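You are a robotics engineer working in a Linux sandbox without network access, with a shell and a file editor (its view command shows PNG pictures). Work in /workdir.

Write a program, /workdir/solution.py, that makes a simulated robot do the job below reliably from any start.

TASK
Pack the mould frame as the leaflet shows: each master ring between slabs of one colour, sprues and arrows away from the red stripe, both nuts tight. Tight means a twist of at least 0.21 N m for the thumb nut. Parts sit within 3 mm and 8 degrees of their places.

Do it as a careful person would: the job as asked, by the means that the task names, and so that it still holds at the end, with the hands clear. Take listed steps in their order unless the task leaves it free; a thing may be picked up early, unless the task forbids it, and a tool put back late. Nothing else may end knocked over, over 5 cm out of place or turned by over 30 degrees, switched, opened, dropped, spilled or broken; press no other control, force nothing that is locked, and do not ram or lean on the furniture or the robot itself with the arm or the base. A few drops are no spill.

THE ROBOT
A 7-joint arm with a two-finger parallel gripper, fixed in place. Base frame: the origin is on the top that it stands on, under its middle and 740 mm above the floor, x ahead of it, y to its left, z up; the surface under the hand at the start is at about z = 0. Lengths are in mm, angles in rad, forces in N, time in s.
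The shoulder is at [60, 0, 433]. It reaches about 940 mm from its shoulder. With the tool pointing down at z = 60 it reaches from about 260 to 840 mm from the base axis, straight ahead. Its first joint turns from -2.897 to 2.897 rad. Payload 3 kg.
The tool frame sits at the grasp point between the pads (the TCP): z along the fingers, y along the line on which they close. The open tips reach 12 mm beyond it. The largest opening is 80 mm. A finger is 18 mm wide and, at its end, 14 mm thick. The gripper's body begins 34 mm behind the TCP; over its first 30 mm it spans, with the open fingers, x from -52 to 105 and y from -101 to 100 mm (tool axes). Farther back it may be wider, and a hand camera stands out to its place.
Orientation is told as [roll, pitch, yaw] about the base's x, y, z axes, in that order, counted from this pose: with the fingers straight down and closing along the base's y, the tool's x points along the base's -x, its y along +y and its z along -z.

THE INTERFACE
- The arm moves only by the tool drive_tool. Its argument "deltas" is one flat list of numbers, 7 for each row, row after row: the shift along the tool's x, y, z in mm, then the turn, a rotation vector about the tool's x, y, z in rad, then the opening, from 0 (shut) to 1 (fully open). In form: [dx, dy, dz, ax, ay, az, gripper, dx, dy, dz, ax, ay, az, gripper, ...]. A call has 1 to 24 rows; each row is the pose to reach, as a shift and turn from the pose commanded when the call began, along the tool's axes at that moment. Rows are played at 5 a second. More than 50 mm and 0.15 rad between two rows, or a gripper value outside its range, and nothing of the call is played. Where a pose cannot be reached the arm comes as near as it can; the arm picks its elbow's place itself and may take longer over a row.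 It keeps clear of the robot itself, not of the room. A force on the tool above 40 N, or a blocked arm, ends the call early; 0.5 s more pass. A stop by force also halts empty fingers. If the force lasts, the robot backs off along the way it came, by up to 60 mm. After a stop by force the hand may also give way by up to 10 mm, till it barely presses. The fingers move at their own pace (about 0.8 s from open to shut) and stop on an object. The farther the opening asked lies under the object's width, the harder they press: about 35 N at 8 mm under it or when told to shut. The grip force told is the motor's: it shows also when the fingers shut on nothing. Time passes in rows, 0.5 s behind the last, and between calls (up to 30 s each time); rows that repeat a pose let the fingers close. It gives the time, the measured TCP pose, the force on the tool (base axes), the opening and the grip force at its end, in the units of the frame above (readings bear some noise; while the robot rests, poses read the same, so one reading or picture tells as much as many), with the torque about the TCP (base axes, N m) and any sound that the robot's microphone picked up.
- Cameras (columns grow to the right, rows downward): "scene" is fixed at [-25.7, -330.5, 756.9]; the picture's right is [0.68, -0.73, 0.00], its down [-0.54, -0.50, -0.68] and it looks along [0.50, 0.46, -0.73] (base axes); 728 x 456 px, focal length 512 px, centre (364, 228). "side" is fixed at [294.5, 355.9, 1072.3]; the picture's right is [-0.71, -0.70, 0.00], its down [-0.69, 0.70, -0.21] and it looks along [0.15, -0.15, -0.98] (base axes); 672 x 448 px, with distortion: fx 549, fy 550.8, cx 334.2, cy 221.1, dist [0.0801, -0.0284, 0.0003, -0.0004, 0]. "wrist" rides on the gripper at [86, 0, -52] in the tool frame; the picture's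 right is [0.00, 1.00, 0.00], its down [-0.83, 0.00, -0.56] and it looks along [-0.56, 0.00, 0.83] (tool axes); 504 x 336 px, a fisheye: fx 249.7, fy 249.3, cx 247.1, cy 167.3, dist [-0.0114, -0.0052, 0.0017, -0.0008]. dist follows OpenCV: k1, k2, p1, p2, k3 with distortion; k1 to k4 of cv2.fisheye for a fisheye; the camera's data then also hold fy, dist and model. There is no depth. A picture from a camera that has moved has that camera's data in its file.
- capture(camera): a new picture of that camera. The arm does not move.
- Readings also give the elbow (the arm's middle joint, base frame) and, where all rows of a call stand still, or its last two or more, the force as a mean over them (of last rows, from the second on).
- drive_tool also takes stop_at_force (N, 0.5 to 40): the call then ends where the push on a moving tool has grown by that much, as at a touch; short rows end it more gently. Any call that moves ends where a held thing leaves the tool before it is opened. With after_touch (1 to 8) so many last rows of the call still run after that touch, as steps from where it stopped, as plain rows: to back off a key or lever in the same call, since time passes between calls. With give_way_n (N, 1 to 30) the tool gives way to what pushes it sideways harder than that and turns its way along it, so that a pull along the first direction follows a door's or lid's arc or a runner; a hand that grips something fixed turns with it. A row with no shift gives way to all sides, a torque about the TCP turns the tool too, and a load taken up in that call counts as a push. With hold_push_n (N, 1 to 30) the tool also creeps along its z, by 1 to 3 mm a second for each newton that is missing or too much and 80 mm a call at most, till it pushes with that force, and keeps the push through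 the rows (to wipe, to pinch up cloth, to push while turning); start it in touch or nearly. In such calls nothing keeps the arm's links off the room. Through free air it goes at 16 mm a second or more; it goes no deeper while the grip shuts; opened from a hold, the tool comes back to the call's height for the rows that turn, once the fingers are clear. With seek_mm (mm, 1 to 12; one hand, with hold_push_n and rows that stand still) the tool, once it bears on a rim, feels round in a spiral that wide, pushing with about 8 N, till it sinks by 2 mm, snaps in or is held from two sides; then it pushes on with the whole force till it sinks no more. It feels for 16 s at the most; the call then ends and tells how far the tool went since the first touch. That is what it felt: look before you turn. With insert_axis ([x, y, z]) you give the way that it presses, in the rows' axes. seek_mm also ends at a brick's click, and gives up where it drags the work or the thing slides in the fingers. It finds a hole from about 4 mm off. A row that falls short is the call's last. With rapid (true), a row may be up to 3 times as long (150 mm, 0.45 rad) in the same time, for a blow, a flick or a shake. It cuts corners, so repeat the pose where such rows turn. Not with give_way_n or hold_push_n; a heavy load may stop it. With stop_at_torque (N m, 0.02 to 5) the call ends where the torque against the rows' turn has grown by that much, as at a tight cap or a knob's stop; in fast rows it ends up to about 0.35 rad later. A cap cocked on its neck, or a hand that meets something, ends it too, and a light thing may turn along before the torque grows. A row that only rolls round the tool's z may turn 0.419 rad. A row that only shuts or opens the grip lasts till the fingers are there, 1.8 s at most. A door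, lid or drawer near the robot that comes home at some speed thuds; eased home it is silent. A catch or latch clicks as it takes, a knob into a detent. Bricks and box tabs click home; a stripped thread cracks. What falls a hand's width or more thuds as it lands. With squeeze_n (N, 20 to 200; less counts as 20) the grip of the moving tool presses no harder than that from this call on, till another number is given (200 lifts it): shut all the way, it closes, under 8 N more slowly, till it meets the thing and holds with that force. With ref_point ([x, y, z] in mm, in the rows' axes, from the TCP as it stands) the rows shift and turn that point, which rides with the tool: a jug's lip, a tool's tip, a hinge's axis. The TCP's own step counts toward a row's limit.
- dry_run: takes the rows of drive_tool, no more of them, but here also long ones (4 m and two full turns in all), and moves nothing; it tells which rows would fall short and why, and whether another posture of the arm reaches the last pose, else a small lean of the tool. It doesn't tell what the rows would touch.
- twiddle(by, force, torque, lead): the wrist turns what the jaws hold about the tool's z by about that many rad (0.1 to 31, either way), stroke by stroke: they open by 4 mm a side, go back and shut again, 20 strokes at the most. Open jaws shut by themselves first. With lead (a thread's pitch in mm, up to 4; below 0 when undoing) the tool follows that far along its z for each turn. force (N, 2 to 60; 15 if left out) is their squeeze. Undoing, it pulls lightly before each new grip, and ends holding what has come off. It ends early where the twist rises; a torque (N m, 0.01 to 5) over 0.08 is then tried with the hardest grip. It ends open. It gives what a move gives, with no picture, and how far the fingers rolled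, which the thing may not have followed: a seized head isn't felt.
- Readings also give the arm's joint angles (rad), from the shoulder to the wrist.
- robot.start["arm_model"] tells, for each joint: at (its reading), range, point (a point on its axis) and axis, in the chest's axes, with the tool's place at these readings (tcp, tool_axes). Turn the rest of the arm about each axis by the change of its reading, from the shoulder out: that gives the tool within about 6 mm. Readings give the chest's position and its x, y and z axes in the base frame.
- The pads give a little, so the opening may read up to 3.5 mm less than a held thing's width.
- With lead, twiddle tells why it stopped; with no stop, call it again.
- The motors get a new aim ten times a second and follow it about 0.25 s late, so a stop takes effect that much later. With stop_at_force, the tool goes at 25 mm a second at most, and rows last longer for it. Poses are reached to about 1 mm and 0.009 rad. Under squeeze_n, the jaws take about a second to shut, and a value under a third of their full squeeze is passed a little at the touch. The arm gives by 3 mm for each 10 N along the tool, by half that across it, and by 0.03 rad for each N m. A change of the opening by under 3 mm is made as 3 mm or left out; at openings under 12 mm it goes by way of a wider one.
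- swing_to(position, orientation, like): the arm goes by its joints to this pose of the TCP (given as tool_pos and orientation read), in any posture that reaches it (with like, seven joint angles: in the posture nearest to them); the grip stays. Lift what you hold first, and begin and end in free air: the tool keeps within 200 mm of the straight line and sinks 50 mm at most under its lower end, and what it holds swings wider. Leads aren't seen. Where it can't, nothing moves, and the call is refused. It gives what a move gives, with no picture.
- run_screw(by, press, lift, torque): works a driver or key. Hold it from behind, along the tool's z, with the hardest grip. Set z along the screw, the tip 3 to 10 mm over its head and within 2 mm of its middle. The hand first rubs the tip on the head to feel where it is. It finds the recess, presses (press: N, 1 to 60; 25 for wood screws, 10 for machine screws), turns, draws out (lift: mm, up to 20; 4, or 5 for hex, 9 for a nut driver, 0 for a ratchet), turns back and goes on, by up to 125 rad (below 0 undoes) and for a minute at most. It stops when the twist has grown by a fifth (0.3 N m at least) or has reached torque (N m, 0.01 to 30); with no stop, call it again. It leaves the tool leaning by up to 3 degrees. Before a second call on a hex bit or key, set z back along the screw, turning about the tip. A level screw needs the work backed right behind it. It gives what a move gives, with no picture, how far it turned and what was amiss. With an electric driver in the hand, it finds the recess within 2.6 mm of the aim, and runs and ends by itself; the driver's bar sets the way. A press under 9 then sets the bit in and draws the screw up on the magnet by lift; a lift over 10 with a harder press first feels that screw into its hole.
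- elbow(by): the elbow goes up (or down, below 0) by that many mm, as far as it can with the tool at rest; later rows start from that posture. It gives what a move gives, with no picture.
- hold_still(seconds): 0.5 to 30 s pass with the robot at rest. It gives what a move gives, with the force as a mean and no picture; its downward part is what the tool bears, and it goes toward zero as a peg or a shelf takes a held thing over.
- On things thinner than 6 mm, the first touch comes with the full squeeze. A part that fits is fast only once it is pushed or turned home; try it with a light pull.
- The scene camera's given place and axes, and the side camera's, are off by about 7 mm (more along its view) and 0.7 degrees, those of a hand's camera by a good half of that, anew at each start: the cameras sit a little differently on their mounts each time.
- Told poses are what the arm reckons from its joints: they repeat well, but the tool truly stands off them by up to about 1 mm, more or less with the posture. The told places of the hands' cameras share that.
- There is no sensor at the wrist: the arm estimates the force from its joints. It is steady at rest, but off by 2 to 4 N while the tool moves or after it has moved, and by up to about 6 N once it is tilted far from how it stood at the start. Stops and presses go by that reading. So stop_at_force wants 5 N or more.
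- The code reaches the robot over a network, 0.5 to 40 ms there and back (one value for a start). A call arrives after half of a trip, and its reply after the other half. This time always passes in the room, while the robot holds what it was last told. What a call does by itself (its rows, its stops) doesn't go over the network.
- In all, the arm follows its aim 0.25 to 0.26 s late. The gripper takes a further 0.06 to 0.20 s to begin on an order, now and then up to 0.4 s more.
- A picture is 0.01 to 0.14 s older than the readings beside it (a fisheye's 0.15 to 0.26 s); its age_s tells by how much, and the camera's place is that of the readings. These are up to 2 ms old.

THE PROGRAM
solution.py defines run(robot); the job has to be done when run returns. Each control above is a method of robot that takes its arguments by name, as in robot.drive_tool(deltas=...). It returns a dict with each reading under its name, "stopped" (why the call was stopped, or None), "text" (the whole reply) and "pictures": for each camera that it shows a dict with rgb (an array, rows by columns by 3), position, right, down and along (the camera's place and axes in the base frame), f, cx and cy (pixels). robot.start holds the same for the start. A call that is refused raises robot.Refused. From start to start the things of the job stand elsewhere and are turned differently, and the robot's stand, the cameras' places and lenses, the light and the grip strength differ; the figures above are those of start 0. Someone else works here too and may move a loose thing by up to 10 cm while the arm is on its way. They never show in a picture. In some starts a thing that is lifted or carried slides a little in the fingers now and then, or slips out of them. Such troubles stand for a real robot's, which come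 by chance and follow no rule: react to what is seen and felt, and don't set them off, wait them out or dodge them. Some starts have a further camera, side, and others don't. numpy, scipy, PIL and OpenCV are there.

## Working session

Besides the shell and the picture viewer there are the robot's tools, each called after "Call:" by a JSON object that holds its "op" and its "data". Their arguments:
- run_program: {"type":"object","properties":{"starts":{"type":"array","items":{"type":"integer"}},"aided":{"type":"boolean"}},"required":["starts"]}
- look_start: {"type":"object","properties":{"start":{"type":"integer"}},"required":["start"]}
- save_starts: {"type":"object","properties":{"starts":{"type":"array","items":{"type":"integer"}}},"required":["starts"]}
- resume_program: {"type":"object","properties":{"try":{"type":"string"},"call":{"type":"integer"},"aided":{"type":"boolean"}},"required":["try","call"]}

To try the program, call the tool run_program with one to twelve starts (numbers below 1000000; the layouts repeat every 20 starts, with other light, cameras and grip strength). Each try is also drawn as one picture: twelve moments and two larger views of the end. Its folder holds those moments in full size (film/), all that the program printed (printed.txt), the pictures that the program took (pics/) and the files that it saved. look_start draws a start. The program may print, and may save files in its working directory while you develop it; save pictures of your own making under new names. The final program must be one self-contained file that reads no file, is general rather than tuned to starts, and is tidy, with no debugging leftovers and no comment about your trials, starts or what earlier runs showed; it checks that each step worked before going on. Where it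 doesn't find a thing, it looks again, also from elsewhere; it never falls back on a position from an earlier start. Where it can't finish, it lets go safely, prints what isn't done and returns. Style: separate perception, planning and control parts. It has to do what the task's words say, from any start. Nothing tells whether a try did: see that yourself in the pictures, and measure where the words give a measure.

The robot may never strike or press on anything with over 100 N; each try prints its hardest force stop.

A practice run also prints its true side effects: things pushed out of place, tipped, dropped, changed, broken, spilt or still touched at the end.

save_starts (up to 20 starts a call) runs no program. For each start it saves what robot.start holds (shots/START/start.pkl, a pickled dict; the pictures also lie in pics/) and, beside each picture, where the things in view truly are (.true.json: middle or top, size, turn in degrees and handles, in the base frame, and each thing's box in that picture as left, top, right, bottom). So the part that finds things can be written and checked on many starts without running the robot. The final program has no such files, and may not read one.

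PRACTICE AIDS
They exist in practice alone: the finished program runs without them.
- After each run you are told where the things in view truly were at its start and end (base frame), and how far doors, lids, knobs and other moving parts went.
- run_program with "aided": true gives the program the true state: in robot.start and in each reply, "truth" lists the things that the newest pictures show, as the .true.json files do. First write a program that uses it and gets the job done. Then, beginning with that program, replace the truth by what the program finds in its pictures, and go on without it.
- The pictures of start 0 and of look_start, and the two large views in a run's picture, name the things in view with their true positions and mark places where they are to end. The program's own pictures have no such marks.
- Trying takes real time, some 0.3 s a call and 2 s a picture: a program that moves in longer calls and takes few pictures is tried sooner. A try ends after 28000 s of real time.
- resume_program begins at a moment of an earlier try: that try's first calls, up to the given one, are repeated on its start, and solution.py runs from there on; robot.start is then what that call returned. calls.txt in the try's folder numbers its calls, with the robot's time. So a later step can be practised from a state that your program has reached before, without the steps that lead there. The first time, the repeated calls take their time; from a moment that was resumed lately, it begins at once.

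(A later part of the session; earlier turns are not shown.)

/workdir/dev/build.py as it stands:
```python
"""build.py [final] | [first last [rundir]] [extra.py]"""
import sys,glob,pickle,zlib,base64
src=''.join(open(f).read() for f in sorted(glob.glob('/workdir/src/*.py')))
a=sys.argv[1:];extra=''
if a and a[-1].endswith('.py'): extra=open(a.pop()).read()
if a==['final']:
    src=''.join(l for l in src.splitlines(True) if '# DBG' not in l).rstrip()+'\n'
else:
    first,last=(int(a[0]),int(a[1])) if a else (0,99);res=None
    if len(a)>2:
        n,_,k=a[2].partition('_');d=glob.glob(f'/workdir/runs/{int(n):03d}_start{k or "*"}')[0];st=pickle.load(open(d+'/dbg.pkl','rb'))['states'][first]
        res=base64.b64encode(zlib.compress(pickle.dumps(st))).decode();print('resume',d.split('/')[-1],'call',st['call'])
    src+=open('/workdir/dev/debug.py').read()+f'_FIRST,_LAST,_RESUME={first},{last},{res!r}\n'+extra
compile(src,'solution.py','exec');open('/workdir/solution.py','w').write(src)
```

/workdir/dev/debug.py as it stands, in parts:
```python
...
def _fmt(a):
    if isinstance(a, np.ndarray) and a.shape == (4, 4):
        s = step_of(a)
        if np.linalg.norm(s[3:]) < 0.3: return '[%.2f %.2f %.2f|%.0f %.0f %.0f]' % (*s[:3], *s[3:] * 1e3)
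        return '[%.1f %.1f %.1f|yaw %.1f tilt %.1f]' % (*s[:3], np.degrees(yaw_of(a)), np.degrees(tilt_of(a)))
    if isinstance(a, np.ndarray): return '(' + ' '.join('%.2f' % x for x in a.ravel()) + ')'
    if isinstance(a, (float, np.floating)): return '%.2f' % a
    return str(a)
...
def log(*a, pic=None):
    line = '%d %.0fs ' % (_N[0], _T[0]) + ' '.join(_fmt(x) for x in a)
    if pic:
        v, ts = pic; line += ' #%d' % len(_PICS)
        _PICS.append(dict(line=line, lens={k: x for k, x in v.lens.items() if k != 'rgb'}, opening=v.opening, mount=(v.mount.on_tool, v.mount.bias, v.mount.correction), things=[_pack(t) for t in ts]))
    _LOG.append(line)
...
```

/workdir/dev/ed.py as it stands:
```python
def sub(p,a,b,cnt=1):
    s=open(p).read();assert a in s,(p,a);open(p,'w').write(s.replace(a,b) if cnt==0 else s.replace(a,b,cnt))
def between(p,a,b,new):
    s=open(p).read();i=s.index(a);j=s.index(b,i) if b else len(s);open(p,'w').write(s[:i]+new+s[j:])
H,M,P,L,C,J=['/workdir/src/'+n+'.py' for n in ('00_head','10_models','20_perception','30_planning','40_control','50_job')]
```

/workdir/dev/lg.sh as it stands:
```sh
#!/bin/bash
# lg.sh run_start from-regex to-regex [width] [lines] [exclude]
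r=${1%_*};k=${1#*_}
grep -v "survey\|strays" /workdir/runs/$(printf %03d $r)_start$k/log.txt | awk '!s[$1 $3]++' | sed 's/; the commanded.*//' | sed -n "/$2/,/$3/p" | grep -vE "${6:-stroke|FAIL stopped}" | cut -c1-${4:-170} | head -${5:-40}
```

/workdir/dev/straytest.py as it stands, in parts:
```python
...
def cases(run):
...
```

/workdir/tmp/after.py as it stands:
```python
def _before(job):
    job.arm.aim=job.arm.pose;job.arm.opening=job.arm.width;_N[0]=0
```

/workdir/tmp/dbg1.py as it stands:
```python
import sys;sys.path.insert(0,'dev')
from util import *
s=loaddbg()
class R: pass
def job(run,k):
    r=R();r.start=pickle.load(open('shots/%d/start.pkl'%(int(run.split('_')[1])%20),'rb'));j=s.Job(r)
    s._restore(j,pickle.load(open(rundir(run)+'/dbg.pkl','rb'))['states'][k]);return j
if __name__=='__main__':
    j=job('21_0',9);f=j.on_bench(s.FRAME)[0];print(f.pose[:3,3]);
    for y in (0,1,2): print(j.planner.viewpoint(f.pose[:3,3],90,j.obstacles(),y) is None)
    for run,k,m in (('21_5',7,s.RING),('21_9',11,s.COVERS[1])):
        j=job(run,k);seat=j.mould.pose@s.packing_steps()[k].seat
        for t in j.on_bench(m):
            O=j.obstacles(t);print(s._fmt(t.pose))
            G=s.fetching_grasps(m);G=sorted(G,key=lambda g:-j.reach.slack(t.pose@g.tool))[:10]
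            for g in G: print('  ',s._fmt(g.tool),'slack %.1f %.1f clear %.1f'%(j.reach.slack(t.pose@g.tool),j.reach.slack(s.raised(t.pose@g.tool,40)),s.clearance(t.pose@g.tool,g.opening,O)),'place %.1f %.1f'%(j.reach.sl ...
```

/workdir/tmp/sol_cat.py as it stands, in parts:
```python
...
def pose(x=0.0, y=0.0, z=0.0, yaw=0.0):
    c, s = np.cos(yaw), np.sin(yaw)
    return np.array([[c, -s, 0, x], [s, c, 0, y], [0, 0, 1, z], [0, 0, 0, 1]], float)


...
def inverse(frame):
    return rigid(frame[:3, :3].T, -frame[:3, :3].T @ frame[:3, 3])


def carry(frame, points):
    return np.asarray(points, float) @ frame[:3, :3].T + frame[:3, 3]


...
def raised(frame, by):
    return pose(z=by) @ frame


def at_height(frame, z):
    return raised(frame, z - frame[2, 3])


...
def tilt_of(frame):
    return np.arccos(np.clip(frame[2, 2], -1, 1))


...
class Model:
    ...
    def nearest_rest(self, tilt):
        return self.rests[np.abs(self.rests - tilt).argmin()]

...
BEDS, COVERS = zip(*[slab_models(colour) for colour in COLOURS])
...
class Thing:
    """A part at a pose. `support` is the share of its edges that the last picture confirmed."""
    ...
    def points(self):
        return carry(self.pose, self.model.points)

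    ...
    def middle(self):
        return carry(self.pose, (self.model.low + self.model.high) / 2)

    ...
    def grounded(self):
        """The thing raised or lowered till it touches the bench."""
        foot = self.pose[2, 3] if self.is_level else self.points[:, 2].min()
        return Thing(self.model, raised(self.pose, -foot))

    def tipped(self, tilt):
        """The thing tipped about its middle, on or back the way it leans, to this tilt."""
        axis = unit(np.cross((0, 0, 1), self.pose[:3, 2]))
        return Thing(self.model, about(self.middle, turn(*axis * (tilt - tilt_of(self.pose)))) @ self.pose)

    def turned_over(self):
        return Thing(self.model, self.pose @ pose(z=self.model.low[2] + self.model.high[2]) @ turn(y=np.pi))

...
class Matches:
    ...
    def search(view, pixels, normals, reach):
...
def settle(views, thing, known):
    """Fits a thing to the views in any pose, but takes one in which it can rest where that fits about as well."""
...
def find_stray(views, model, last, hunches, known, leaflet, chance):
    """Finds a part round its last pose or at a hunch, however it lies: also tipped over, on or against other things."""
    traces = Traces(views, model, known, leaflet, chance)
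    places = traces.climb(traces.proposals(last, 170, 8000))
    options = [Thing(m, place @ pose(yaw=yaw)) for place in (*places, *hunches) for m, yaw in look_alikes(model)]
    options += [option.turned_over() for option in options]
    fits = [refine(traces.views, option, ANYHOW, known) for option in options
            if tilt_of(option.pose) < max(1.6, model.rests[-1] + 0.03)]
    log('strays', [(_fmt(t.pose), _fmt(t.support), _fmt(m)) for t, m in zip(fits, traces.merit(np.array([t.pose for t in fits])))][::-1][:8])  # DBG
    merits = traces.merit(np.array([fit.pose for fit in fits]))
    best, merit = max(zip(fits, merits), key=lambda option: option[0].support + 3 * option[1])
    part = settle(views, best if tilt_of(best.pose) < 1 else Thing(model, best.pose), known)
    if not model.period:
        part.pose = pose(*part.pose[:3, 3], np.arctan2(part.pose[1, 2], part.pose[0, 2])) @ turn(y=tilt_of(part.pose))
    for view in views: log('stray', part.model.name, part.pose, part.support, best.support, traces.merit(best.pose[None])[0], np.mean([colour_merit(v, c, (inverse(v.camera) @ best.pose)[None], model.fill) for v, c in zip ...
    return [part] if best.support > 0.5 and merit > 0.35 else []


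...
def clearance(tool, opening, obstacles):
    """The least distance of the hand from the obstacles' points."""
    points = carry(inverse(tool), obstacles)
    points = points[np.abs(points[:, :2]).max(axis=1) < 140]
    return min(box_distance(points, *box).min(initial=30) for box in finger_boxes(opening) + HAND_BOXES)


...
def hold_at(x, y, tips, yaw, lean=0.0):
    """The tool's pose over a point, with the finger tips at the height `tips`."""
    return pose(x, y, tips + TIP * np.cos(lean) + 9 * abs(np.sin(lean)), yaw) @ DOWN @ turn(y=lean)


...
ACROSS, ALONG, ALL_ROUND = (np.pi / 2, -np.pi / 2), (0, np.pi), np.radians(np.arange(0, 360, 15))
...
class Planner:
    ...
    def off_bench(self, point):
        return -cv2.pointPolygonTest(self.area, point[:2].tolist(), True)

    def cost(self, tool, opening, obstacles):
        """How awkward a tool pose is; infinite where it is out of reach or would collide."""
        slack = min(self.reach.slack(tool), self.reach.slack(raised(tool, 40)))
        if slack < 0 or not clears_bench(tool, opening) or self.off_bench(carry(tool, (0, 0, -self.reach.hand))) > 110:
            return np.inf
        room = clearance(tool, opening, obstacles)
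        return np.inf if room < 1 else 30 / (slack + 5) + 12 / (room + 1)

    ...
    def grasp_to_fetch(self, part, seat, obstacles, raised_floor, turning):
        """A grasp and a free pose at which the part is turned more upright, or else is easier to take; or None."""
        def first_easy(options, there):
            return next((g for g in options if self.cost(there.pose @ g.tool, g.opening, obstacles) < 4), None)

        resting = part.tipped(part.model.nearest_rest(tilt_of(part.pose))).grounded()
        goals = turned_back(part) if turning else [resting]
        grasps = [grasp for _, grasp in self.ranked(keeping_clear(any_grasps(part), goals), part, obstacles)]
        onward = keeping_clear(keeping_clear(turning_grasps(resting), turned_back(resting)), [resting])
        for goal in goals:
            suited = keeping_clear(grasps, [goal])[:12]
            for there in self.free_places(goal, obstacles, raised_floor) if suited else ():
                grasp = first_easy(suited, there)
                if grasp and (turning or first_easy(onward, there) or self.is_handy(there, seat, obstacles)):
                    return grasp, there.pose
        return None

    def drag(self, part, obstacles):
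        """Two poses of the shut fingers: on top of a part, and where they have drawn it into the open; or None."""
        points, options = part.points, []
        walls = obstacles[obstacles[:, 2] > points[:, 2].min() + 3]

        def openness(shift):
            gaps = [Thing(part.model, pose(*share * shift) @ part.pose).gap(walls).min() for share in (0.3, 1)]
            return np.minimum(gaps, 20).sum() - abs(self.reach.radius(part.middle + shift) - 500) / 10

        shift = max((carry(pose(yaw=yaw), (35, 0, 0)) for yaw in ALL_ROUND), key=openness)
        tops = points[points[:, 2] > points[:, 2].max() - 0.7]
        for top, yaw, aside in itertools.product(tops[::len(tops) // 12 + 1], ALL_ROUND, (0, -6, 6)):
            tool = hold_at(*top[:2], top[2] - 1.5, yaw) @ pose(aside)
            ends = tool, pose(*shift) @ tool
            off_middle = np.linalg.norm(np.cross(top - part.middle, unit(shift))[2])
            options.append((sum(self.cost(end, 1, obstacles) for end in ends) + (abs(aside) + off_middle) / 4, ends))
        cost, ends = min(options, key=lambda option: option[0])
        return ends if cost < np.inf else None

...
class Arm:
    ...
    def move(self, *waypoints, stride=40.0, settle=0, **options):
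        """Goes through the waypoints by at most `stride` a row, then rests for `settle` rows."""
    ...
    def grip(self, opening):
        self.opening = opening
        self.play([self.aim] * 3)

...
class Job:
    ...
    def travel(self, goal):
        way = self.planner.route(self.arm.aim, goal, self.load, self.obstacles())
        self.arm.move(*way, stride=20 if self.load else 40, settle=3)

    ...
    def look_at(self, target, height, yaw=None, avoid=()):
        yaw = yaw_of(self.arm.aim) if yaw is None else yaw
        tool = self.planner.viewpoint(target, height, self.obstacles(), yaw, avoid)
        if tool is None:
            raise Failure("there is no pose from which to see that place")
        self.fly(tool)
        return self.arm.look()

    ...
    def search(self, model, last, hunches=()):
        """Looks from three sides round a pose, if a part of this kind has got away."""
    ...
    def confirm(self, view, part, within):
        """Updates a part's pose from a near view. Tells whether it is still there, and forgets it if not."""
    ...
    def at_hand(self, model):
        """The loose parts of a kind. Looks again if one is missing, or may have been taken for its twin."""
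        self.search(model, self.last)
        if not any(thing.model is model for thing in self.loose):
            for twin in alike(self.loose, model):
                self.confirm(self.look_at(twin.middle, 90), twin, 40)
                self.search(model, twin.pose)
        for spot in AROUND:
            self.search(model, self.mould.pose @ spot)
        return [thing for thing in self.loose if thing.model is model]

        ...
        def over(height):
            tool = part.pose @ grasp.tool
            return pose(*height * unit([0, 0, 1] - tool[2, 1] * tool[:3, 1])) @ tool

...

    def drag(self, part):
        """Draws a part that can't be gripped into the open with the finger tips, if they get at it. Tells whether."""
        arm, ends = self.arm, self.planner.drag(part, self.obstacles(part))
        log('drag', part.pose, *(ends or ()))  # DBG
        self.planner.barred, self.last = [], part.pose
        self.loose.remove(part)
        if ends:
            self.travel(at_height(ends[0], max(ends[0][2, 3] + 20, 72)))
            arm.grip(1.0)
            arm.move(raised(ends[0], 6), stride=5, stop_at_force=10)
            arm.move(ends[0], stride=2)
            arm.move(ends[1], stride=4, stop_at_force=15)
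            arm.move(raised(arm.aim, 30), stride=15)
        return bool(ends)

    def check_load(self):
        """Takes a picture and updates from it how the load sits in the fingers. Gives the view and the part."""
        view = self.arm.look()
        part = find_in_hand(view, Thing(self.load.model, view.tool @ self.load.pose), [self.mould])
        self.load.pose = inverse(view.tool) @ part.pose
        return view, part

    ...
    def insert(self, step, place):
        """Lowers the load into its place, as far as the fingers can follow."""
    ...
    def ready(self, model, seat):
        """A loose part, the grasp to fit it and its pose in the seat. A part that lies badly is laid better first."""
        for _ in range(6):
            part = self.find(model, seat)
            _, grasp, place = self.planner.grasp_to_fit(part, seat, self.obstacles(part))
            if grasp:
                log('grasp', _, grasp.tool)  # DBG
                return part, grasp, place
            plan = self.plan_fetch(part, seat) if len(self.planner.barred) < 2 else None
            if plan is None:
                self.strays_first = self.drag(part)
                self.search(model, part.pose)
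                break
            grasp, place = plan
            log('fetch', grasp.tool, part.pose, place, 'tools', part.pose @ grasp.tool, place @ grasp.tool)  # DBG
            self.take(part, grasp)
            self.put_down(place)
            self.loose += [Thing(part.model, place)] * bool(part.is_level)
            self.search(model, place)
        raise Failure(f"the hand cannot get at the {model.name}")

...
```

View /workdir/tmp/a.png

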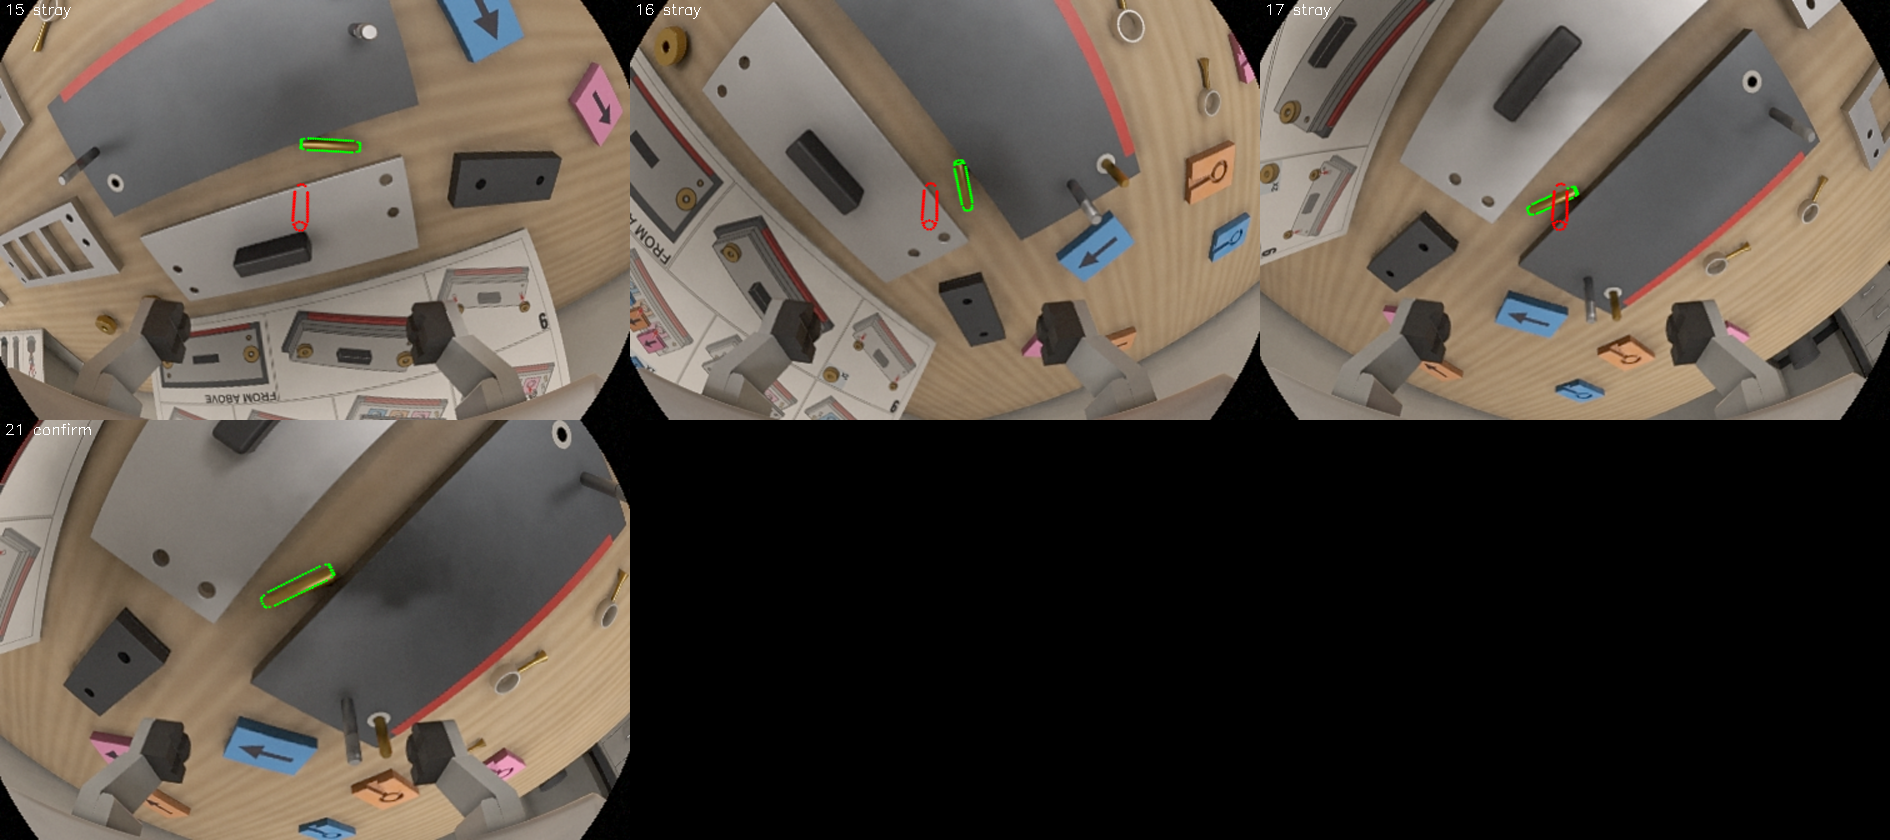

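```bash
cd /workdir && sed -n 60,100p dev/debug.py && cp -r src tmp/src_v6 && cat > tmp/e8.py <<'EOF'
import sys;sys.path.insert(0,'dev')
from ed import *
sub(P,'''    part = settle(views, best if tilt_of(best.pose) < 1 else Thing(model, best.pose), known)
''','''    part = settle(views, Thing(model, best.pose) if model in BEDS and tilt_of(best.pose) > 1 else best, known)
''')
sub(P,'''    return [part] if best.support > 0.5 and merit > 0.35 else []''','''    return [part] if best.support > 0.5 and merit + best.support / 4 > 0.48 else []''')
sub(J,'''        """The loose parts of a kind. Looks again if one is missing, or may have been taken for its twin."""
''','''        """The loose parts of a kind. Looks again if one is missing, or may have been taken for its twin.

        Once the beds are packed, a slab that shows a cavity is a cover turned over.
        """
''')
sub(J,'''                self.confirm(self.look_at(twin.middle, 90), twin, 40)
                self.search(model, twin.pose)
''','''                if self.confirm(self.look_at(twin.middle, 90), twin, 40) and model in COVERS:
                    twin.model, twin.pose = model, twin.turned_over().pose
                self.search(model, twin.pose)
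''')
sub(L,'''    def drag(self, part, obstacles):
''','''    def push(self, part, obstacles):
        """Two poses of the shut fingers: behind a part, and where they have pushed it into the open; or None."""
        if part.points[:, 2].max() > part.resting().points[:, 2].max() + 2:
            return None
        options, walls = [(np.inf, None)], obstacles[(obstacles[:, 2] < 101) & (part.gap(obstacles) < 220)]
        for yaw, aside, spin in itertools.product(np.radians(range(0, 360, 5)), (0, -4, 4, -8, 8), ACROSS + ALONG):
            course = pose(*part.middle[:2], 0, yaw)
            tool = course @ hold_at(carry(inverse(course), part.points)[:, 0].min() - 18, aside, 1.5, spin)
            worst = 0
            for length in range(0, 190, 12):
                shift = pose(*length * course[:3, 0])
                worst = max(worst, self.cost(shift @ tool, 1, obstacles))
                gap = Thing(part.model, shift @ part.pose).gap(walls).min(initial=25) if worst < np.inf else -np.inf
                if gap < -3 or self.off_bench(carry(shift, part.middle)) > 20:
                    break
                if length > 20 and gap > 12:
                    options.append((worst + abs(aside) / 2 + length / 8 - gap, (tool, shift @ tool)))
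        return min(options, key=lambda option: option[0])[1]

    def drag(self, part, obstacles):
''')
sub(P,'''    def turned_over(self):''','''    def resting(self):
        """The thing on the bench, at the nearest tilt at which it can lie."""
        return self.tipped(self.model.nearest_rest(tilt_of(self.pose))).grounded()

    def turned_over(self):''')
sub(L,'''        resting = part.tipped(part.model.nearest_rest(tilt_of(part.pose))).grounded()
''','''        resting = part.resting()
''')
between(J,'    def drag(self, part):','    def check_load','''    def nudge(self, part):
        """Shifts a part that can't be gripped into the open with the finger tips, if they get at it. Tells whether."""
        arm, obstacles = self.arm, self.obstacles(part)
        ends = self.planner.push(part, obstacles) or self.planner.drag(part, obstacles)
        log('drag', part.pose, *(ends or ()))  # DBG
        self.planner.barred, self.last = [], part.pose
        self.loose.remove(part)
        if ends:
            self.travel(at_height(ends[0], max(ends[0][2, 3] + 20, 72)))
            arm.grip(1.0)
            arm.move(raised(ends[0], 6), stride=5, stop_at_force=10)
            arm.move(ends[0], stride=2)
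            arm.move(ends[1], stride=4, stop_at_force=15)
            self.last = ends[1] @ inverse(ends[0]) @ part.pose
            arm.move(raised(arm.aim, 30), stride=15)
        return bool(ends)

''')
sub(J,'''                self.strays_first = self.drag(part)
                self.search(model, part.pose)
''','''                self.strays_first = self.nudge(part)
                self.search(model, self.last)
''')
EOF
python3 tmp/e8.py && python3 dev/build.py && cat > tmp/dbg5.py <<'EOF'
from dbg1 import *
import time,straytest as S
s=S.s
import dbg1;dbg1.s=s
run,k='34_46',1
j=job(run,k)
for q,V,old,last,known,leaf,_ in S.cases(run):
    part=old;j.loose=known[len(j.stack.things):]+[part];O=j.obstacles(part)
    t=time.time();e=j.planner.push(part,O);B=s.inverse(j.mould.pose)
    print(q,s._fmt(B@part.pose),'%.0fs'%(time.time()-t),e and [(s._fmt(B@x),round(s.clearance(x,1,O),1)) for x in e])
EOF
python3 tmp/dbg5.py
```

```text
        else: job.prepare()
        _before(job)
        for k, step in enumerate(packing_steps()):
            if _FIRST <= k <= _LAST:
                states[k] = _state(job); log('== step', k, step.model.name, 'real %d' % (_tm.time() - t0)); job.fit(step)
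        states[_LAST + 1] = _state(job)
        _extra(job); log('DONE')
    except Exception: log(_tb.format_exc()[-900:])
    log('real', _tm.time() - t0, 'cpu', _tm.process_time())
    open('log.txt', 'w').write('\n'.join(_LOG) + '\n'); open('replies.txt', 'w').write('\n'.join(spy.calls) + '\n')
    _pk.dump(dict(pics=_PICS, states=states), open('dbg.pkl', 'wb'))
def _extra(job): pass
def _before(job): pass
15 [-41.7 59.4 3.3|yaw 156.7 tilt 90.0] 5s [('[-22.0 67.5 13.5|yaw -95.3 tilt 180.0]', np.float64(3.3)), ('[-129.5 77.4 13.5|yaw -95.3 tilt 180.0]', np.float64(12.8))]
22 [-54.8 75.5 3.8|yaw -23.5 tilt 90.0] 6s [('[-0.9 67.8 13.5|yaw -90.3 tilt 180.0]', np.float64(4.7)), ('[-120.9 68.4 13.5|yaw -90.3 tilt 180.0]', np.float64(5.3))]
30 [-31.4 75.9 3.4|yaw -23.8 tilt 90.0] 5s [('[22.5 68.1 13.5|yaw -90.3 tilt 180.0]', np.float64(5.0)), ('[-121.5 68.8 13.5|yaw -90.3 tilt 180.0]', np.float64(5.7))]
38 [24.4 59.3 3.7|yaw 156.6 tilt 90.0] 5s [('[43.5 66.6 13.5|yaw -90.3 tilt 180.0]', np.float64(3.6)), ('[-124.5 67.5 13.5|yaw -90.3 tilt 180.0]', np.float64(4.4))]
47 [-11.4 73.9 3.5|yaw -23.5 tilt 90.0] 7s [('[42.5 66.2 13.5|yaw -90.3 tilt 180.0]', np.float64(3.1)), ('[-125.5 67.0 13.5|yaw -90.3 tilt 180.0]', np.float64(3.9))]
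55 [-17.9 75.5 2.8|yaw -22.6 tilt 90.0] 6s [('[36.3 68.0 13.5|yaw -90.3 tilt 180.0]', np.float64(4.9)), ('[-131.7 68.8 13.5|yaw -90.3 tilt 180.0]', np.float64(5.8))]
79 [13.7 60.5 3.2|yaw 156.4 tilt 90.0] 6s [('[32.8 67.9 13.5|yaw -90.3 tilt 180.0]', np.float64(4.9)), ('[-123.2 68.7 13.5|yaw -90.3 tilt 180.0]', np.float64(5.6))]
86 [1.8 74.8 3.1|yaw -23.7 tilt 90.0] 6s [('[55.7 67.0 13.5|yaw -90.3 tilt 180.0]', np.float64(3.9)), ('[-124.3 67.8 13.5|yaw -90.3 tilt 180.0]', np.float64(4.8))]
95 [35.2 60.3 2.8|yaw 156.7 tilt 90.0] 6s [('[54.3 67.6 13.5|yaw -90.3 tilt 180.0]', np.float64(4.5)), ('[-125.7 68.5 13.5|yaw -90.3 tilt 180.0]', np.float64(5.4))]
```

```bash
cd /workdir && grep -c "def push" src/30_planning.py && grep -c "def nudge" src/50_job.py && python3 dev/build.py 1 1 34_46 tmp/after.py && sed -n 66,71p runs/034_start46/calls.txt | cut -c1-150
```

```text
1
1
resume 034_start46 call 57
66 129.1 s capture
67 130.2 s drive_tool
68 133.5 s drive_tool
69 133.5 s capture
70 134.9 s drive_tool
71 135.8 s drive_tool
```

Call:
{"op": "resume_program", "data": {"try": "034_start46", "call": 70, "aided": true}}

```text
start 46: the program ran to its end; ended at 367 s after 156 calls; force stops 0; side effects: none; picture: runs/035_start46/film.png
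truly, at the start (base frame, mm): guide pin middle [749.0, 205.0, 23.0], turned 30.0 degrees; guide pin middle [697.0, 175.0, 23.0], turned 30.0 degrees; window frame middle [237.0, 26.0, 6.0], turned -131.0 degrees; window frame middle [344.0, -82.0, 6.0], turned -140.0 degrees; pink rubber bed middle [398.0, 372.0, 6.0], turned -133.0 degrees; pink rubber cover middle [770.0, 294.0, 6.0], turned -96.0 degrees; master ring middle [460.0, 323.0, 5.0], turned 126.0 degrees; orange rubber bed middle [526.0, 370.0, 6.0], turned -146.0 degrees; orange rubber cover middle [787.0, 405.0, 6.0], turned -154.0 degrees; master ring middle [438.0, 223.0, 5.0], turned 118.0 degrees; blue rubber bed middle [590.0, 480.0, 6.0], turned -145.0 degrees; blue rubber cover middle [625.0, 277.0, 6.0], turned -120.0 degrees; master ring middle [352.0, 168.0, 5.0], turned 166.0 degrees; press plate middle [583.0, 55.0, 14.0], turned -136.0 degrees; thumb nut middle [495.0, -82.0, 8.0], turned 50.0 degrees; thumb nut middle [431.0, -172.0, 8.0], turned 43.0 degrees
truly, at the end (base frame, mm): guide pin middle [450.0, 65.0, 24.0], turned -15.0 degrees; guide pin middle [545.0, 241.0, 24.0], turned 41.0 degrees; window frame middle [237.0, 26.0, 6.0], turned -131.0 degrees; window frame middle [344.0, -82.0, 6.0], turned -140.0 degrees; pink rubber bed middle [398.0, 372.0, 6.0], turned -133.0 degrees; pink rubber cover middle [861.0, 270.0, 6.0], turned -93.0 degrees; master ring middle [460.0, 323.0, 5.0], turned 126.0 degrees; orange rubber bed middle [526.0, 370.0, 6.0], turned -146.0 degrees; orange rubber cover middle [787.0, 405.0, 6.0], turned -154.0 degrees; master ring middle [438.0, 223.0, 5.0], turned 118.0 degrees; blue rubber bed middle [590.0, 480.0, 6.0], turned -145.0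 degrees; blue rubber cover middle [625.0, 277.0, 6.0], turned -120.0 degrees; master ring middle [352.0, 168.0, 5.0], turned 166.0 degrees; press plate middle [583.0, 55.0, 14.0], turned -136.0 degrees; thumb nut middle [495.0, -82.0, 8.0], turned 50.0 degrees; thumb nut middle [431.0, -172.0, 8.0], turned 43.0 degrees
guide pin: the hand cannot get at the guide pin
```

```bash
cd /workdir && dev/lg.sh 35_46 "== step 1 " "ZZZ" 170 30 "confirm|inhand|align"; grep -n "DROP" runs/034_start45/log.txt | tail -1; grep -n "DROP" runs/034_start50/log.txt | tail -1; python3 dev/build.py 12 12 34_45 tmp/after.py; sed -n 747,751p runs/034_start45/calls.txt
```

```text
0 0s == step 1 guide pin real 0
14 150s stray guide pin [570.2 140.0 3.8|yaw 21.8 tilt 90.0] 0.76 0.76 0.43 0.55 #1
17 158s drag [570.9 139.5 3.8|yaw 22.4 tilt 90.0] [562.6 120.8 13.5|yaw 135.0 tilt 180.0] [639.0 197.2 13.5|yaw 135.0 tilt 180.0]
34 194s stray guide pin [666.5 188.9 4.2|yaw 134.6 tilt 90.0] 0.66 0.51 0.73 0.96 #8
34 194s FAIL the hand cannot get at the guide pin
35 194s recover 80.00 [641.1 217.2 140.2|yaw -15.2 tilt 179.7] #14
39 203s fetch [-9.0 0.0 19.0|yaw -0.0 tilt 90.0] [667.1 189.1 4.2|yaw 135.9 tilt 90.0] [721.1 243.1 3.8|yaw 135.9 tilt 90.0] tools [653.4 202.3 13.2|yaw 135.9 tilt 180.0]
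46 218s shut 6.20 [-0.01 -0.18 0.05|-1 -2 0] 0.43 #17
68 242s stray guide pin [691.6 267.7 2.8|yaw -42.3 tilt 90.0] 0.78 0.76 0.78 0.99 #18
71 250s fetch [-10.0 0.0 12.5|yaw 180.0 tilt 90.0] [692.0 267.4 2.8|yaw -43.6 tilt 90.0] [692.0 267.4 3.8|yaw -43.6 tilt 90.0] tools [701.1 258.8 12.8|yaw 136.4 tilt 180.
78 264s shut 6.20 [0.19 -0.49 0.22|1 -3 9] 0.55 #26
100 287s stray guide pin [721.3 242.4 3.6|yaw 140.2 tilt 90.0] 0.55 0.62 0.75 0.98 #27
103 295s fetch [-11.9 0.0 30.4|yaw 180.0 tilt 120.0] [720.1 240.6 3.6|yaw 136.8 tilt 90.0] [526.2 199.6 14.0|yaw 136.8 tilt 0.0] tools [697.9 261.4 15.6|yaw -43.2 tilt 15
109 305s shut 6.50 [-0.22 -0.10 0.38|1 3 -1] 0.55 #35
131 332s stray guide pin [527.3 199.4 14.0|yaw -158.1 tilt 0.0] 0.90 0.91 0.64 0.75 #36
134 341s grasp 2.17 [0.0 0.0 30.0|yaw 165.0 tilt 180.0]
140 349s shut 7.10 [0.22 -0.09 0.10|2 -3 -1] 0.74 #44
150 361s sunk 0.26 (-0.70 1.70 0.90)
156 367s placed [0.24 -0.08 -0.03|-0 1 0] 0.91 0.81 #46
156 367s DONE
156 367s real 153.08 cpu 46.72
318:748 1222s DROP 7 21 [-60.18 3.51 65.91|-2 1 23]
191:463 769s DROP 13 16 [58.10 -7.83 38.39|-1 1 0]
resume 034_start45 call 737
747 1219.6 s drive_tool
748 1222.2 s drive_tool
749 1222.2 s capture
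750 1224.0 s drive_tool
751 1224.9 s drive_tool
```

Call:
{"op": "resume_program", "data": {"try": "034_start45", "call": 750, "aided": true}}

```text
start 45: the program ran to its end; ended at 1354 s after 78 calls; force stops 0; side effects: none; picture: runs/036_start45/film.png
truly, at the start (base frame, mm): guide pin middle [722.0, -333.0, 23.0], turned 25.0 degrees; guide pin middle [667.0, -359.0, 23.0], turned 25.0 degrees; window frame middle [317.0, -66.0, 6.0], turned -179.0 degrees; window frame middle [182.0, -242.0, 6.0], turned 151.0 degrees; pink rubber bed middle [612.0, -118.0, 6.0], turned 168.0 degrees; pink rubber cover middle [706.0, -239.0, 6.0], turned -174.0 degrees; master ring middle [530.0, -129.0, 5.0], turned 86.0 degrees; orange rubber bed middle [728.0, -92.0, 6.0], turned 167.0 degrees; orange rubber cover middle [837.0, -271.0, 6.0], turned 157.0 degrees; master ring middle [455.0, -152.0, 5.0], turned 95.0 degrees; blue rubber bed middle [815.0, -140.0, 6.0], turned -161.0 degrees; blue rubber cover middle [640.0, -251.0, 6.0], turned -178.0 degrees; master ring middle [374.0, -155.0, 5.0], turned 87.0 degrees; press plate middle [460.0, -374.0, 14.0], turned 180.0 degrees; thumb nut middle [271.0, -369.0, 8.0], turned 1.0 degrees; thumb nut middle [193.0, -429.0, 8.0], turned 12.0 degrees
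truly, at the end (base frame, mm): guide pin middle [364.0, -273.0, 24.0], turned 136.0 degrees; guide pin middle [556.0, -215.0, 24.0], turned 34.0 degrees; window frame middle [460.0, -244.0, 32.0], turned -180.0 degrees; window frame middle [460.0, -244.0, 20.0], turned 180.0 degrees; pink rubber bed middle [518.0, -244.0, 20.0], turned 180.0 degrees; pink rubber cover middle [518.0, -244.0, 32.0], turned 180.0 degrees; master ring middle [460.0, -248.0, 26.0], turned -180.0 degrees; orange rubber bed middle [460.0, -243.0, 20.0], turned 180.0 degrees; orange rubber cover middle [460.0, -244.0, 32.0], turned -180.0 degrees; master ring middle [518.0, -249.0, 26.0], turned 179.0 degrees; blue rubber bed middle [402.0, -243.0, 20.0], turned 180.0 degrees; blue rubber cover middle [403.0, -244.0, 32.0], turned -180.0 degrees; master ring middle [402.0, -248.0, 26.0], turned 179.0 degrees; press plate middle [460.0, -374.0, 14.0], turned 180.0 degrees; thumb nut middle [271.0, -369.0, 8.0], turned 1.0 degrees; thumb nut middle [193.0, -429.0, 8.0], turned 12.0 degrees
```

```bash
cd /workdir && dev/lg.sh 36_45 "== step 12 " "ZZZ" 170 30 "inhand|align"; ls runs/036_start45/film | tail -3; cat > tmp/e9.py <<'EOF'
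import sys;sys.path.insert(0,'dev')
from ed import *
sub(P,'''    if not model.period:
        part.pose = pose(*part.pose''','''    part.pose = raised(part.pose, max(0, -part.points[:, 2].min()))
    if not model.period:
        part.pose = pose(*part.pose''')
EOF
python3 tmp/e9.py; python3 dev/build.py 8 10 34_50 tmp/after.py; sed -n 462,466p runs/034_start50/calls.txt
```

```text
0 0s == step 12 blue cover real 0
4 1228s confirm blue cover [('blue bed', '[-3.2 33.5 0.0|yaw -79.3 tilt 0.0]', '0.78', '1.00')] #0
8 1232s confirm blue bed [('blue bed', '[-0.58 -0.04 0.00|0 0 -3]', '0.81', '1.00')] #1
12 1235s confirm blue cover [-0.57 -0.18 0.00|-0 0 -1] 0.54 0.93 #2
12 1235s fetch [-17.0 0.0 -1.9|yaw -180.0 tilt 15.0] [645.3 -285.1 14.0|yaw -77.5 tilt 179.9] [697.8 -278.4 23.9|yaw -77.5 tilt 97.9] tools [649.0 -301.7 16.0|yaw 102.5 t
15 1245s confirm blue cover [-2.59 -1.13 0.00|0 0 2] 0.68 0.69 #3
18 1249s shut 58.00 [0.37 1.23 0.22|-4 2 -5] 0.57 #4
27 1260s caught 2.00 1.55 [1.54 -0.43 -0.33|-0 4 -3] (0.90 -0.10 2.60) (0.00 -0.04 -0.01)
28 1263s caught 2.00 1.45 [1.53 -0.38 -0.11|-0 4 -4] (0.10 -0.80 3.70) (0.05 0.02 -0.01)
29 1266s caught 2.00 1.35 [1.52 -0.03 0.14|-1 6 -5] (-0.70 -1.50 3.70) (-0.02 -0.03 0.04)
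31 1270s caught 0.00 3.25 [3.19 -0.39 -0.81|1 7 -6] (1.90 -1.10 6.90) (0.00 -0.01 -0.07)
32 1273s caught 0.00 3.25 [3.24 -0.56 -0.68|-3 10 -6] (0.30 -1.90 7.50) (-0.01 0.05 -0.02)
33 1276s caught 0.00 3.05 [3.11 -0.74 -0.47|-3 10 -5] (0.10 -2.00 6.60) (-0.16 0.06 -0.01)
46 1295s stray blue cover [694.5 -256.5 0.0|yaw 102.6 tilt 0.0] 0.95 0.96 0.70 0.91 #5
49 1316s confirm blue cover [('blue cover', '[0.58 -0.07 0.00|0 -0 -4]', '0.97', '0.91')] #11
49 1316s grasp 7.11 [0.0 0.0 16.0|yaw 180.0 tilt 180.0]
52 1321s confirm blue cover [0.26 0.03 0.00|0 0 3] 0.89 0.78 #12
55 1324s shut 58.00 [0.13 0.05 -0.46|0 -1 -1] 0.75 #13
63 1336s caught 0.00 1.26 [0.14 -0.29 -1.26|3 -4 0] (0.90 1.50 2.70) (-0.20 -0.02 -0.07)
64 1339s sunk -0.04 (1.20 0.50 -1.50)
73 1349s pressed -0.05 (-0.70 1.30 5.50)
78 1354s placed [-0.42 -0.48 0.25|-2 2 5] 0.93 0.91 #15
78 1354s DONE
78 1354s real 138.05 cpu 27.50
09_1029s.png
10_1201s.png
11_1354s.png
resume 034_start50 call 451
462 766.2 s drive_tool
463 769.4 s drive_tool
464 769.4 s capture
465 770.8 s drive_tool
466 771.7 s drive_tool
```

Call:
{"op": "resume_program", "data": {"try": "034_start50", "call": 465, "aided": true}}

```text
start 50: the program ran to its end; ended at 2903 s after 651 calls; force stops 0; side effects: none; picture: runs/037_start50/film.png
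truly, at the start (base frame, mm): guide pin middle [832.0, 217.0, 23.0], turned 19.0 degrees; guide pin middle [775.0, 197.0, 23.0], turned 19.0 degrees; window frame middle [273.0, 19.0, 6.0], turned -104.0 degrees; window frame middle [365.0, -132.0, 6.0], turned -130.0 degrees; pink rubber bed middle [542.0, 361.0, 6.0], turned -132.0 degrees; pink rubber cover middle [727.0, 298.0, 6.0], turned -129.0 degrees; master ring middle [500.0, 261.0, 5.0], turned 119.0 degrees; orange rubber bed middle [656.0, 349.0, 6.0], turned -155.0 degrees; orange rubber cover middle [837.0, 307.0, 6.0], turned -134.0 degrees; master ring middle [459.0, 176.0, 5.0], turned 138.0 degrees; blue rubber bed middle [772.0, 429.0, 6.0], turned -144.0 degrees; blue rubber cover middle [661.0, 240.0, 6.0], turned -129.0 degrees; master ring middle [382.0, 141.0, 5.0], turned 157.0 degrees; press plate middle [620.0, 25.0, 14.0], turned -137.0 degrees; thumb nut middle [517.0, -115.0, 8.0], turned 39.0 degrees; thumb nut middle [460.0, -185.0, 8.0], turned 82.0 degrees
truly, at the end (base frame, mm): guide pin middle [486.0, 29.0, 24.0], turned -42.0 degrees; guide pin middle [580.0, 206.0, 24.0], turned 30.0 degrees; window frame middle [273.0, 19.0, 6.0], turned -104.0 degrees; window frame middle [532.0, 117.0, 20.0], turned -135.0 degrees; pink rubber bed middle [574.0, 159.0, 20.0], turned -135.0 degrees; pink rubber cover middle [727.0, 298.0, 6.0], turned -129.0 degrees; master ring middle [536.0, 115.0, 26.0], turned -135.0 degrees; orange rubber bed middle [533.0, 118.0, 20.0], turned -135.0 degrees; orange rubber cover middle [837.0, 307.0, 6.0], turned -134.0 degrees; master ring middle [577.0, 155.0, 26.0], turned -136.0 degrees; blue rubber bed middle [492.0, 77.0, 20.0], turned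 -135.0 degrees; blue rubber cover middle [661.0, 240.0, 6.0], turned -129.0 degrees; master ring middle [496.0, 74.0, 27.0], turned -131.0 degrees; press plate middle [659.0, 79.0, 14.0], turned -136.0 degrees; thumb nut middle [517.0, -115.0, 8.0], turned 39.0 degrees; thumb nut middle [460.0, -185.0, 8.0], turned 82.0 degrees
master ring: the master ring is not where it was seen
master ring: the master ring is not where it was seen
master ring: the master ring is not where it was seen
```

```bash
cd /workdir && dev/lg.sh 37_50 "== step 8 " "ZZZ" 170 14 "inhand|align"; dev/lg.sh 34_50 "463 769s DROP" "ZZZ" 170 6
```

```text
0 0s == step 8 master ring real 0
4 775s confirm master ring [] #0
14 790s stray master ring [553.5 54.1 8.5|yaw 94.6 tilt 50.1] 0.65 0.77 0.30 0.19 #1
17 803s confirm master ring [-4.15 3.47 -0.17|19 24 26] 0.23 -0.18 #7
27 814s stray master ring [636.6 80.5 11.1|yaw 132.3 tilt 90.0] 0.27 0.35 0.41 0.35 #8
36 851s stray master ring [706.2 169.2 11.1|yaw -46.5 tilt 90.0] 0.37 0.29 0.47 0.49 #14
45 882s stray master ring [407.9 530.5 6.0|yaw -114.5 tilt 33.0] 0.47 0.48 0.41 0.03 #20
54 914s stray master ring [638.3 85.5 6.8|yaw -57.3 tilt 38.4] 0.56 0.54 0.47 0.35 #26
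57 929s confirm master ring [1.58 -1.30 0.99|28 7 -37] 0.18 0.00 #32
67 940s stray master ring [645.6 66.0 21.0|yaw -54.4 tilt 88.6] 0.39 0.41 0.40 0.35 #33
76 970s stray master ring [705.3 168.9 31.5|yaw -46.2 tilt 90.0] 0.31 0.22 0.41 0.49 #39
85 1000s stray master ring [401.3 535.2 6.0|yaw -89.0 tilt 32.6] 0.46 0.45 0.37 0.02 #45
94 1036s stray master ring [558.3 61.3 7.8|yaw 113.4 tilt 44.6] 0.69 0.89 0.37 0.25 #51
97 1053s confirm master ring [-2.72 4.37 0.47|30 15 34] 0.17 -0.21 #57
463 769s DROP 13 16 [58.10 -7.83 38.39|-1 1 0]
463 769s FAIL dropped
464 769s recover 0.00 [486.7 81.8 52.1|yaw 117.7 tilt 179.8] #111
476 783s stray master ring [486.5 82.6 22.0|yaw -130.5 tilt 0.0] 0.67 0.81 0.30 0.53 #112
485 818s stray master ring [488.6 83.7 20.9|yaw -132.8 tilt 17.1] 0.63 0.70 0.31 0.55 #118
494 855s stray master ring [711.5 170.4 8.7|yaw -105.9 tilt 69.6] 0.29 0.28 0.41 0.47 #124
```

```bash
cd /workdir && for f in runs/03[0-7]_*/log.txt runs/02[89]_*/log.txt; do awk -v f=${f:5:11} '/ stray /{if($1!=p){ if(l!="")print f,l,"| -"; l=$0; p=$1}} / confirm /{if(l!=""){n=$0; sub(/.*\]/,"",n); if($0~/\[\(/) n="found"; print f,l,"|",n; l=""}}' $f; done | sed 's/ [0-9]*s stray//; s/#[0-9]*//g' | python3 -c "
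import sys,re
n=0
for l in sys.stdin:
    a=l.split(']')[1].split('|')[0].split()
    if len(a)<4: continue
    s,b,m,c=map(float,a[:4]);n+=1
    if b>0.5 and (c<0.6 or m<0.45): print(l.strip()[:130])
print(n)
"
```

```text
030_start13 347 master ring [555.4 164.9 26.0|yaw -143.4 tilt 0.0] 0.78 0.80 0.41 0.55  |  0.96 0.72
030_start13 442 master ring [510.2 159.5 26.0|yaw -158.2 tilt 0.0] 0.71 0.78 0.39 0.39  |  0.80 0.81
030_start7/ 361 master ring [470.8 -228.6 26.0|yaw 171.8 tilt 0.0] 0.71 0.70 0.40 0.62  |  0.90 0.72
031_start29 622 master ring [467.2 212.7 6.7|yaw -169.2 tilt 34.9] 0.72 0.72 0.41 0.48  |  0.85 0.81
031_start3/ 385 master ring [526.7 -185.3 9.5|yaw -72.8 tilt 56.8] 0.56 0.56 0.43 0.61  | found
031_start3/ 511 master ring [526.7 -185.5 9.1|yaw -73.2 tilt 55.1] 0.72 0.71 0.44 0.64  |  0.70 0.62
031_start3/ 524 master ring [526.6 -185.2 9.3|yaw -73.1 tilt 56.0] 0.64 0.64 0.45 0.59  |  0.51 0.54
031_start3/ 539 master ring [526.7 -185.2 8.9|yaw -73.7 tilt 55.4] 0.68 0.69 0.44 0.70  |  0.56 0.53
031_start3/ 575 master ring [526.7 -185.5 9.0|yaw -73.2 tilt 55.6] 0.70 0.68 0.44 0.64  |  0.72 0.63
031_start3/ 588 master ring [526.7 -185.3 9.2|yaw -73.1 tilt 56.2] 0.63 0.61 0.45 0.59  |  0.50 0.54
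031_start3/ 639 master ring [526.7 -185.4 9.1|yaw -73.3 tilt 55.4] 0.68 0.68 0.44 0.63  |  0.71 0.61
031_start3/ 652 master ring [526.4 -185.0 9.4|yaw -73.3 tilt 56.5] 0.64 0.64 0.45 0.59  |  0.57 0.52
031_start36 255 pink cover [518.3 -242.5 14.0|yaw -179.5 tilt 0.0] 0.81 0.97 0.38 0.88  | found
031_start36 290 pink cover [518.4 -242.8 14.0|yaw -179.2 tilt 0.0] 0.75 0.97 0.39 0.91  |
031_start36 318 pink cover [518.4 -242.4 14.0|yaw -179.3 tilt 0.0] 0.85 0.95 0.38 0.92  |
031_start36 346 pink cover [518.5 -242.7 14.0|yaw -179.7 tilt 0.0] 0.82 0.97 0.37 0.92  | found
031_start36 440 pink cover [519.0 -244.0 14.0|yaw -179.8 tilt 0.0] 0.83 0.95 0.40 0.92  | found
031_start36 534 pink cover [518.0 -243.6 14.0|yaw -179.2 tilt 0.0] 0.73 0.95 0.39 0.90  | found
031_start36 627 pink cover [518.4 -243.8 14.0|yaw -179.9 tilt 0.0] 0.71 0.97 0.40 0.91  | found
034_start44 741 press plate [532.3 118.3 38.0|yaw 44.9 tilt 0.0] 0.71 0.85 0.42 0.71  | found
034_start45 760 blue bed [645.5 -285.3 0.0|yaw 102.8 tilt 0.0] 0.90 0.94 0.42 0.69  | found
034_start50 476 master ring [486.5 82.6 22.0|yaw -130.5 tilt 0.0] 0.67 0.81 0.30 0.53  | -
034_start50 485 master ring [488.6 83.7 20.9|yaw -132.8 tilt 17.1] 0.63 0.70 0.31 0.55  | -
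034_start50 530 master ring [573.2 -19.0 12.3|yaw -119.0 tilt 46.6] 0.54 0.54 0.35 0.15  |  0.17 -0.04
034_start50 561 master ring [680.6 171.1 1.8|yaw 127.7 tilt 40.7] 0.48 0.52 0.36 0.15  |  0.15 0.04
034_start50 623 master ring [153.3 -137.6 35.9|yaw -50.6 tilt 97.0] 0.64 0.62 0.32 0.20  | -
035_start46 14 guide pin [570.2 140.0 3.8|yaw 21.8 tilt 90.0] 0.76 0.76 0.43 0.55  |  0.50 0.87
037_start50 14 master ring [553.5 54.1 8.5|yaw 94.6 tilt 50.1] 0.65 0.77 0.30 0.19  |  0.23 -0.18
037_start50 54 master ring [638.3 85.5 6.8|yaw -57.3 tilt 38.4] 0.56 0.54 0.47 0.35  |  0.18 0.00
037_start50 94 master ring [558.3 61.3 7.8|yaw 113.4 tilt 44.6] 0.69 0.89 0.37 0.25  |  0.17 -0.21
037_start50 135 master ring [618.8 205.1 69.2|yaw -179.5 tilt 31.4] 0.57 0.55 0.32 0.29  | -
037_start50 207 master ring [569.9 138.9 49.8|yaw -123.4 tilt 30.5] 0.36 0.69 0.24 0.21  | -
037_start50 225 master ring [563.7 -3.8 7.7|yaw 160.1 tilt 44.3] 0.39 0.51 0.38 0.11  |  0.18 0.01
037_start50 256 master ring [684.1 172.2 6.9|yaw -2.4 tilt 38.9] 0.47 0.55 0.38 0.14  |  0.03 0.12
037_start50 287 master ring [410.6 541.1 5.9|yaw -105.6 tilt 32.3] 0.52 0.51 0.38 0.03  |  0.03 0.03
037_start50 346 master ring [140.0 -145.3 25.7|yaw -33.4 tilt 72.7] 0.53 0.60 0.32 0.19  | -
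037_start50 391 master ring [633.9 179.5 42.2|yaw -175.3 tilt 28.7] 0.33 0.63 0.31 0.33  | -
037_start50 400 master ring [293.2 413.9 5.1|yaw 130.0 tilt 27.4] 0.61 0.61 0.30 0.10  | -
037_start50 409 master ring [133.0 -160.1 12.9|yaw -86.1 tilt 72.9] 0.45 0.55 0.31 0.31  | -
037_start50 454 master ring [621.6 202.8 68.5|yaw -15.9 tilt 25.7] 0.50 0.56 0.36 0.31  |  0.15 0.27
037_start50 494 master ring [559.4 58.2 7.8|yaw 135.6 tilt 44.5] 0.69 0.84 0.37 0.28  |  0.19 -0.16
037_start50 535 master ring [683.0 189.3 11.7|yaw 0.6 tilt 41.3] 0.59 0.60 0.30 0.10  | -
037_start50 544 master ring [312.7 344.7 45.9|yaw -159.5 tilt 31.9] 0.53 0.53 0.37 0.16  |  0.00 -0.00
037_start50 584 master ring [282.9 325.1 41.4|yaw -161.4 tilt 32.5] 0.49 0.51 0.36 0.13  |  0.04 -0.00
332
```

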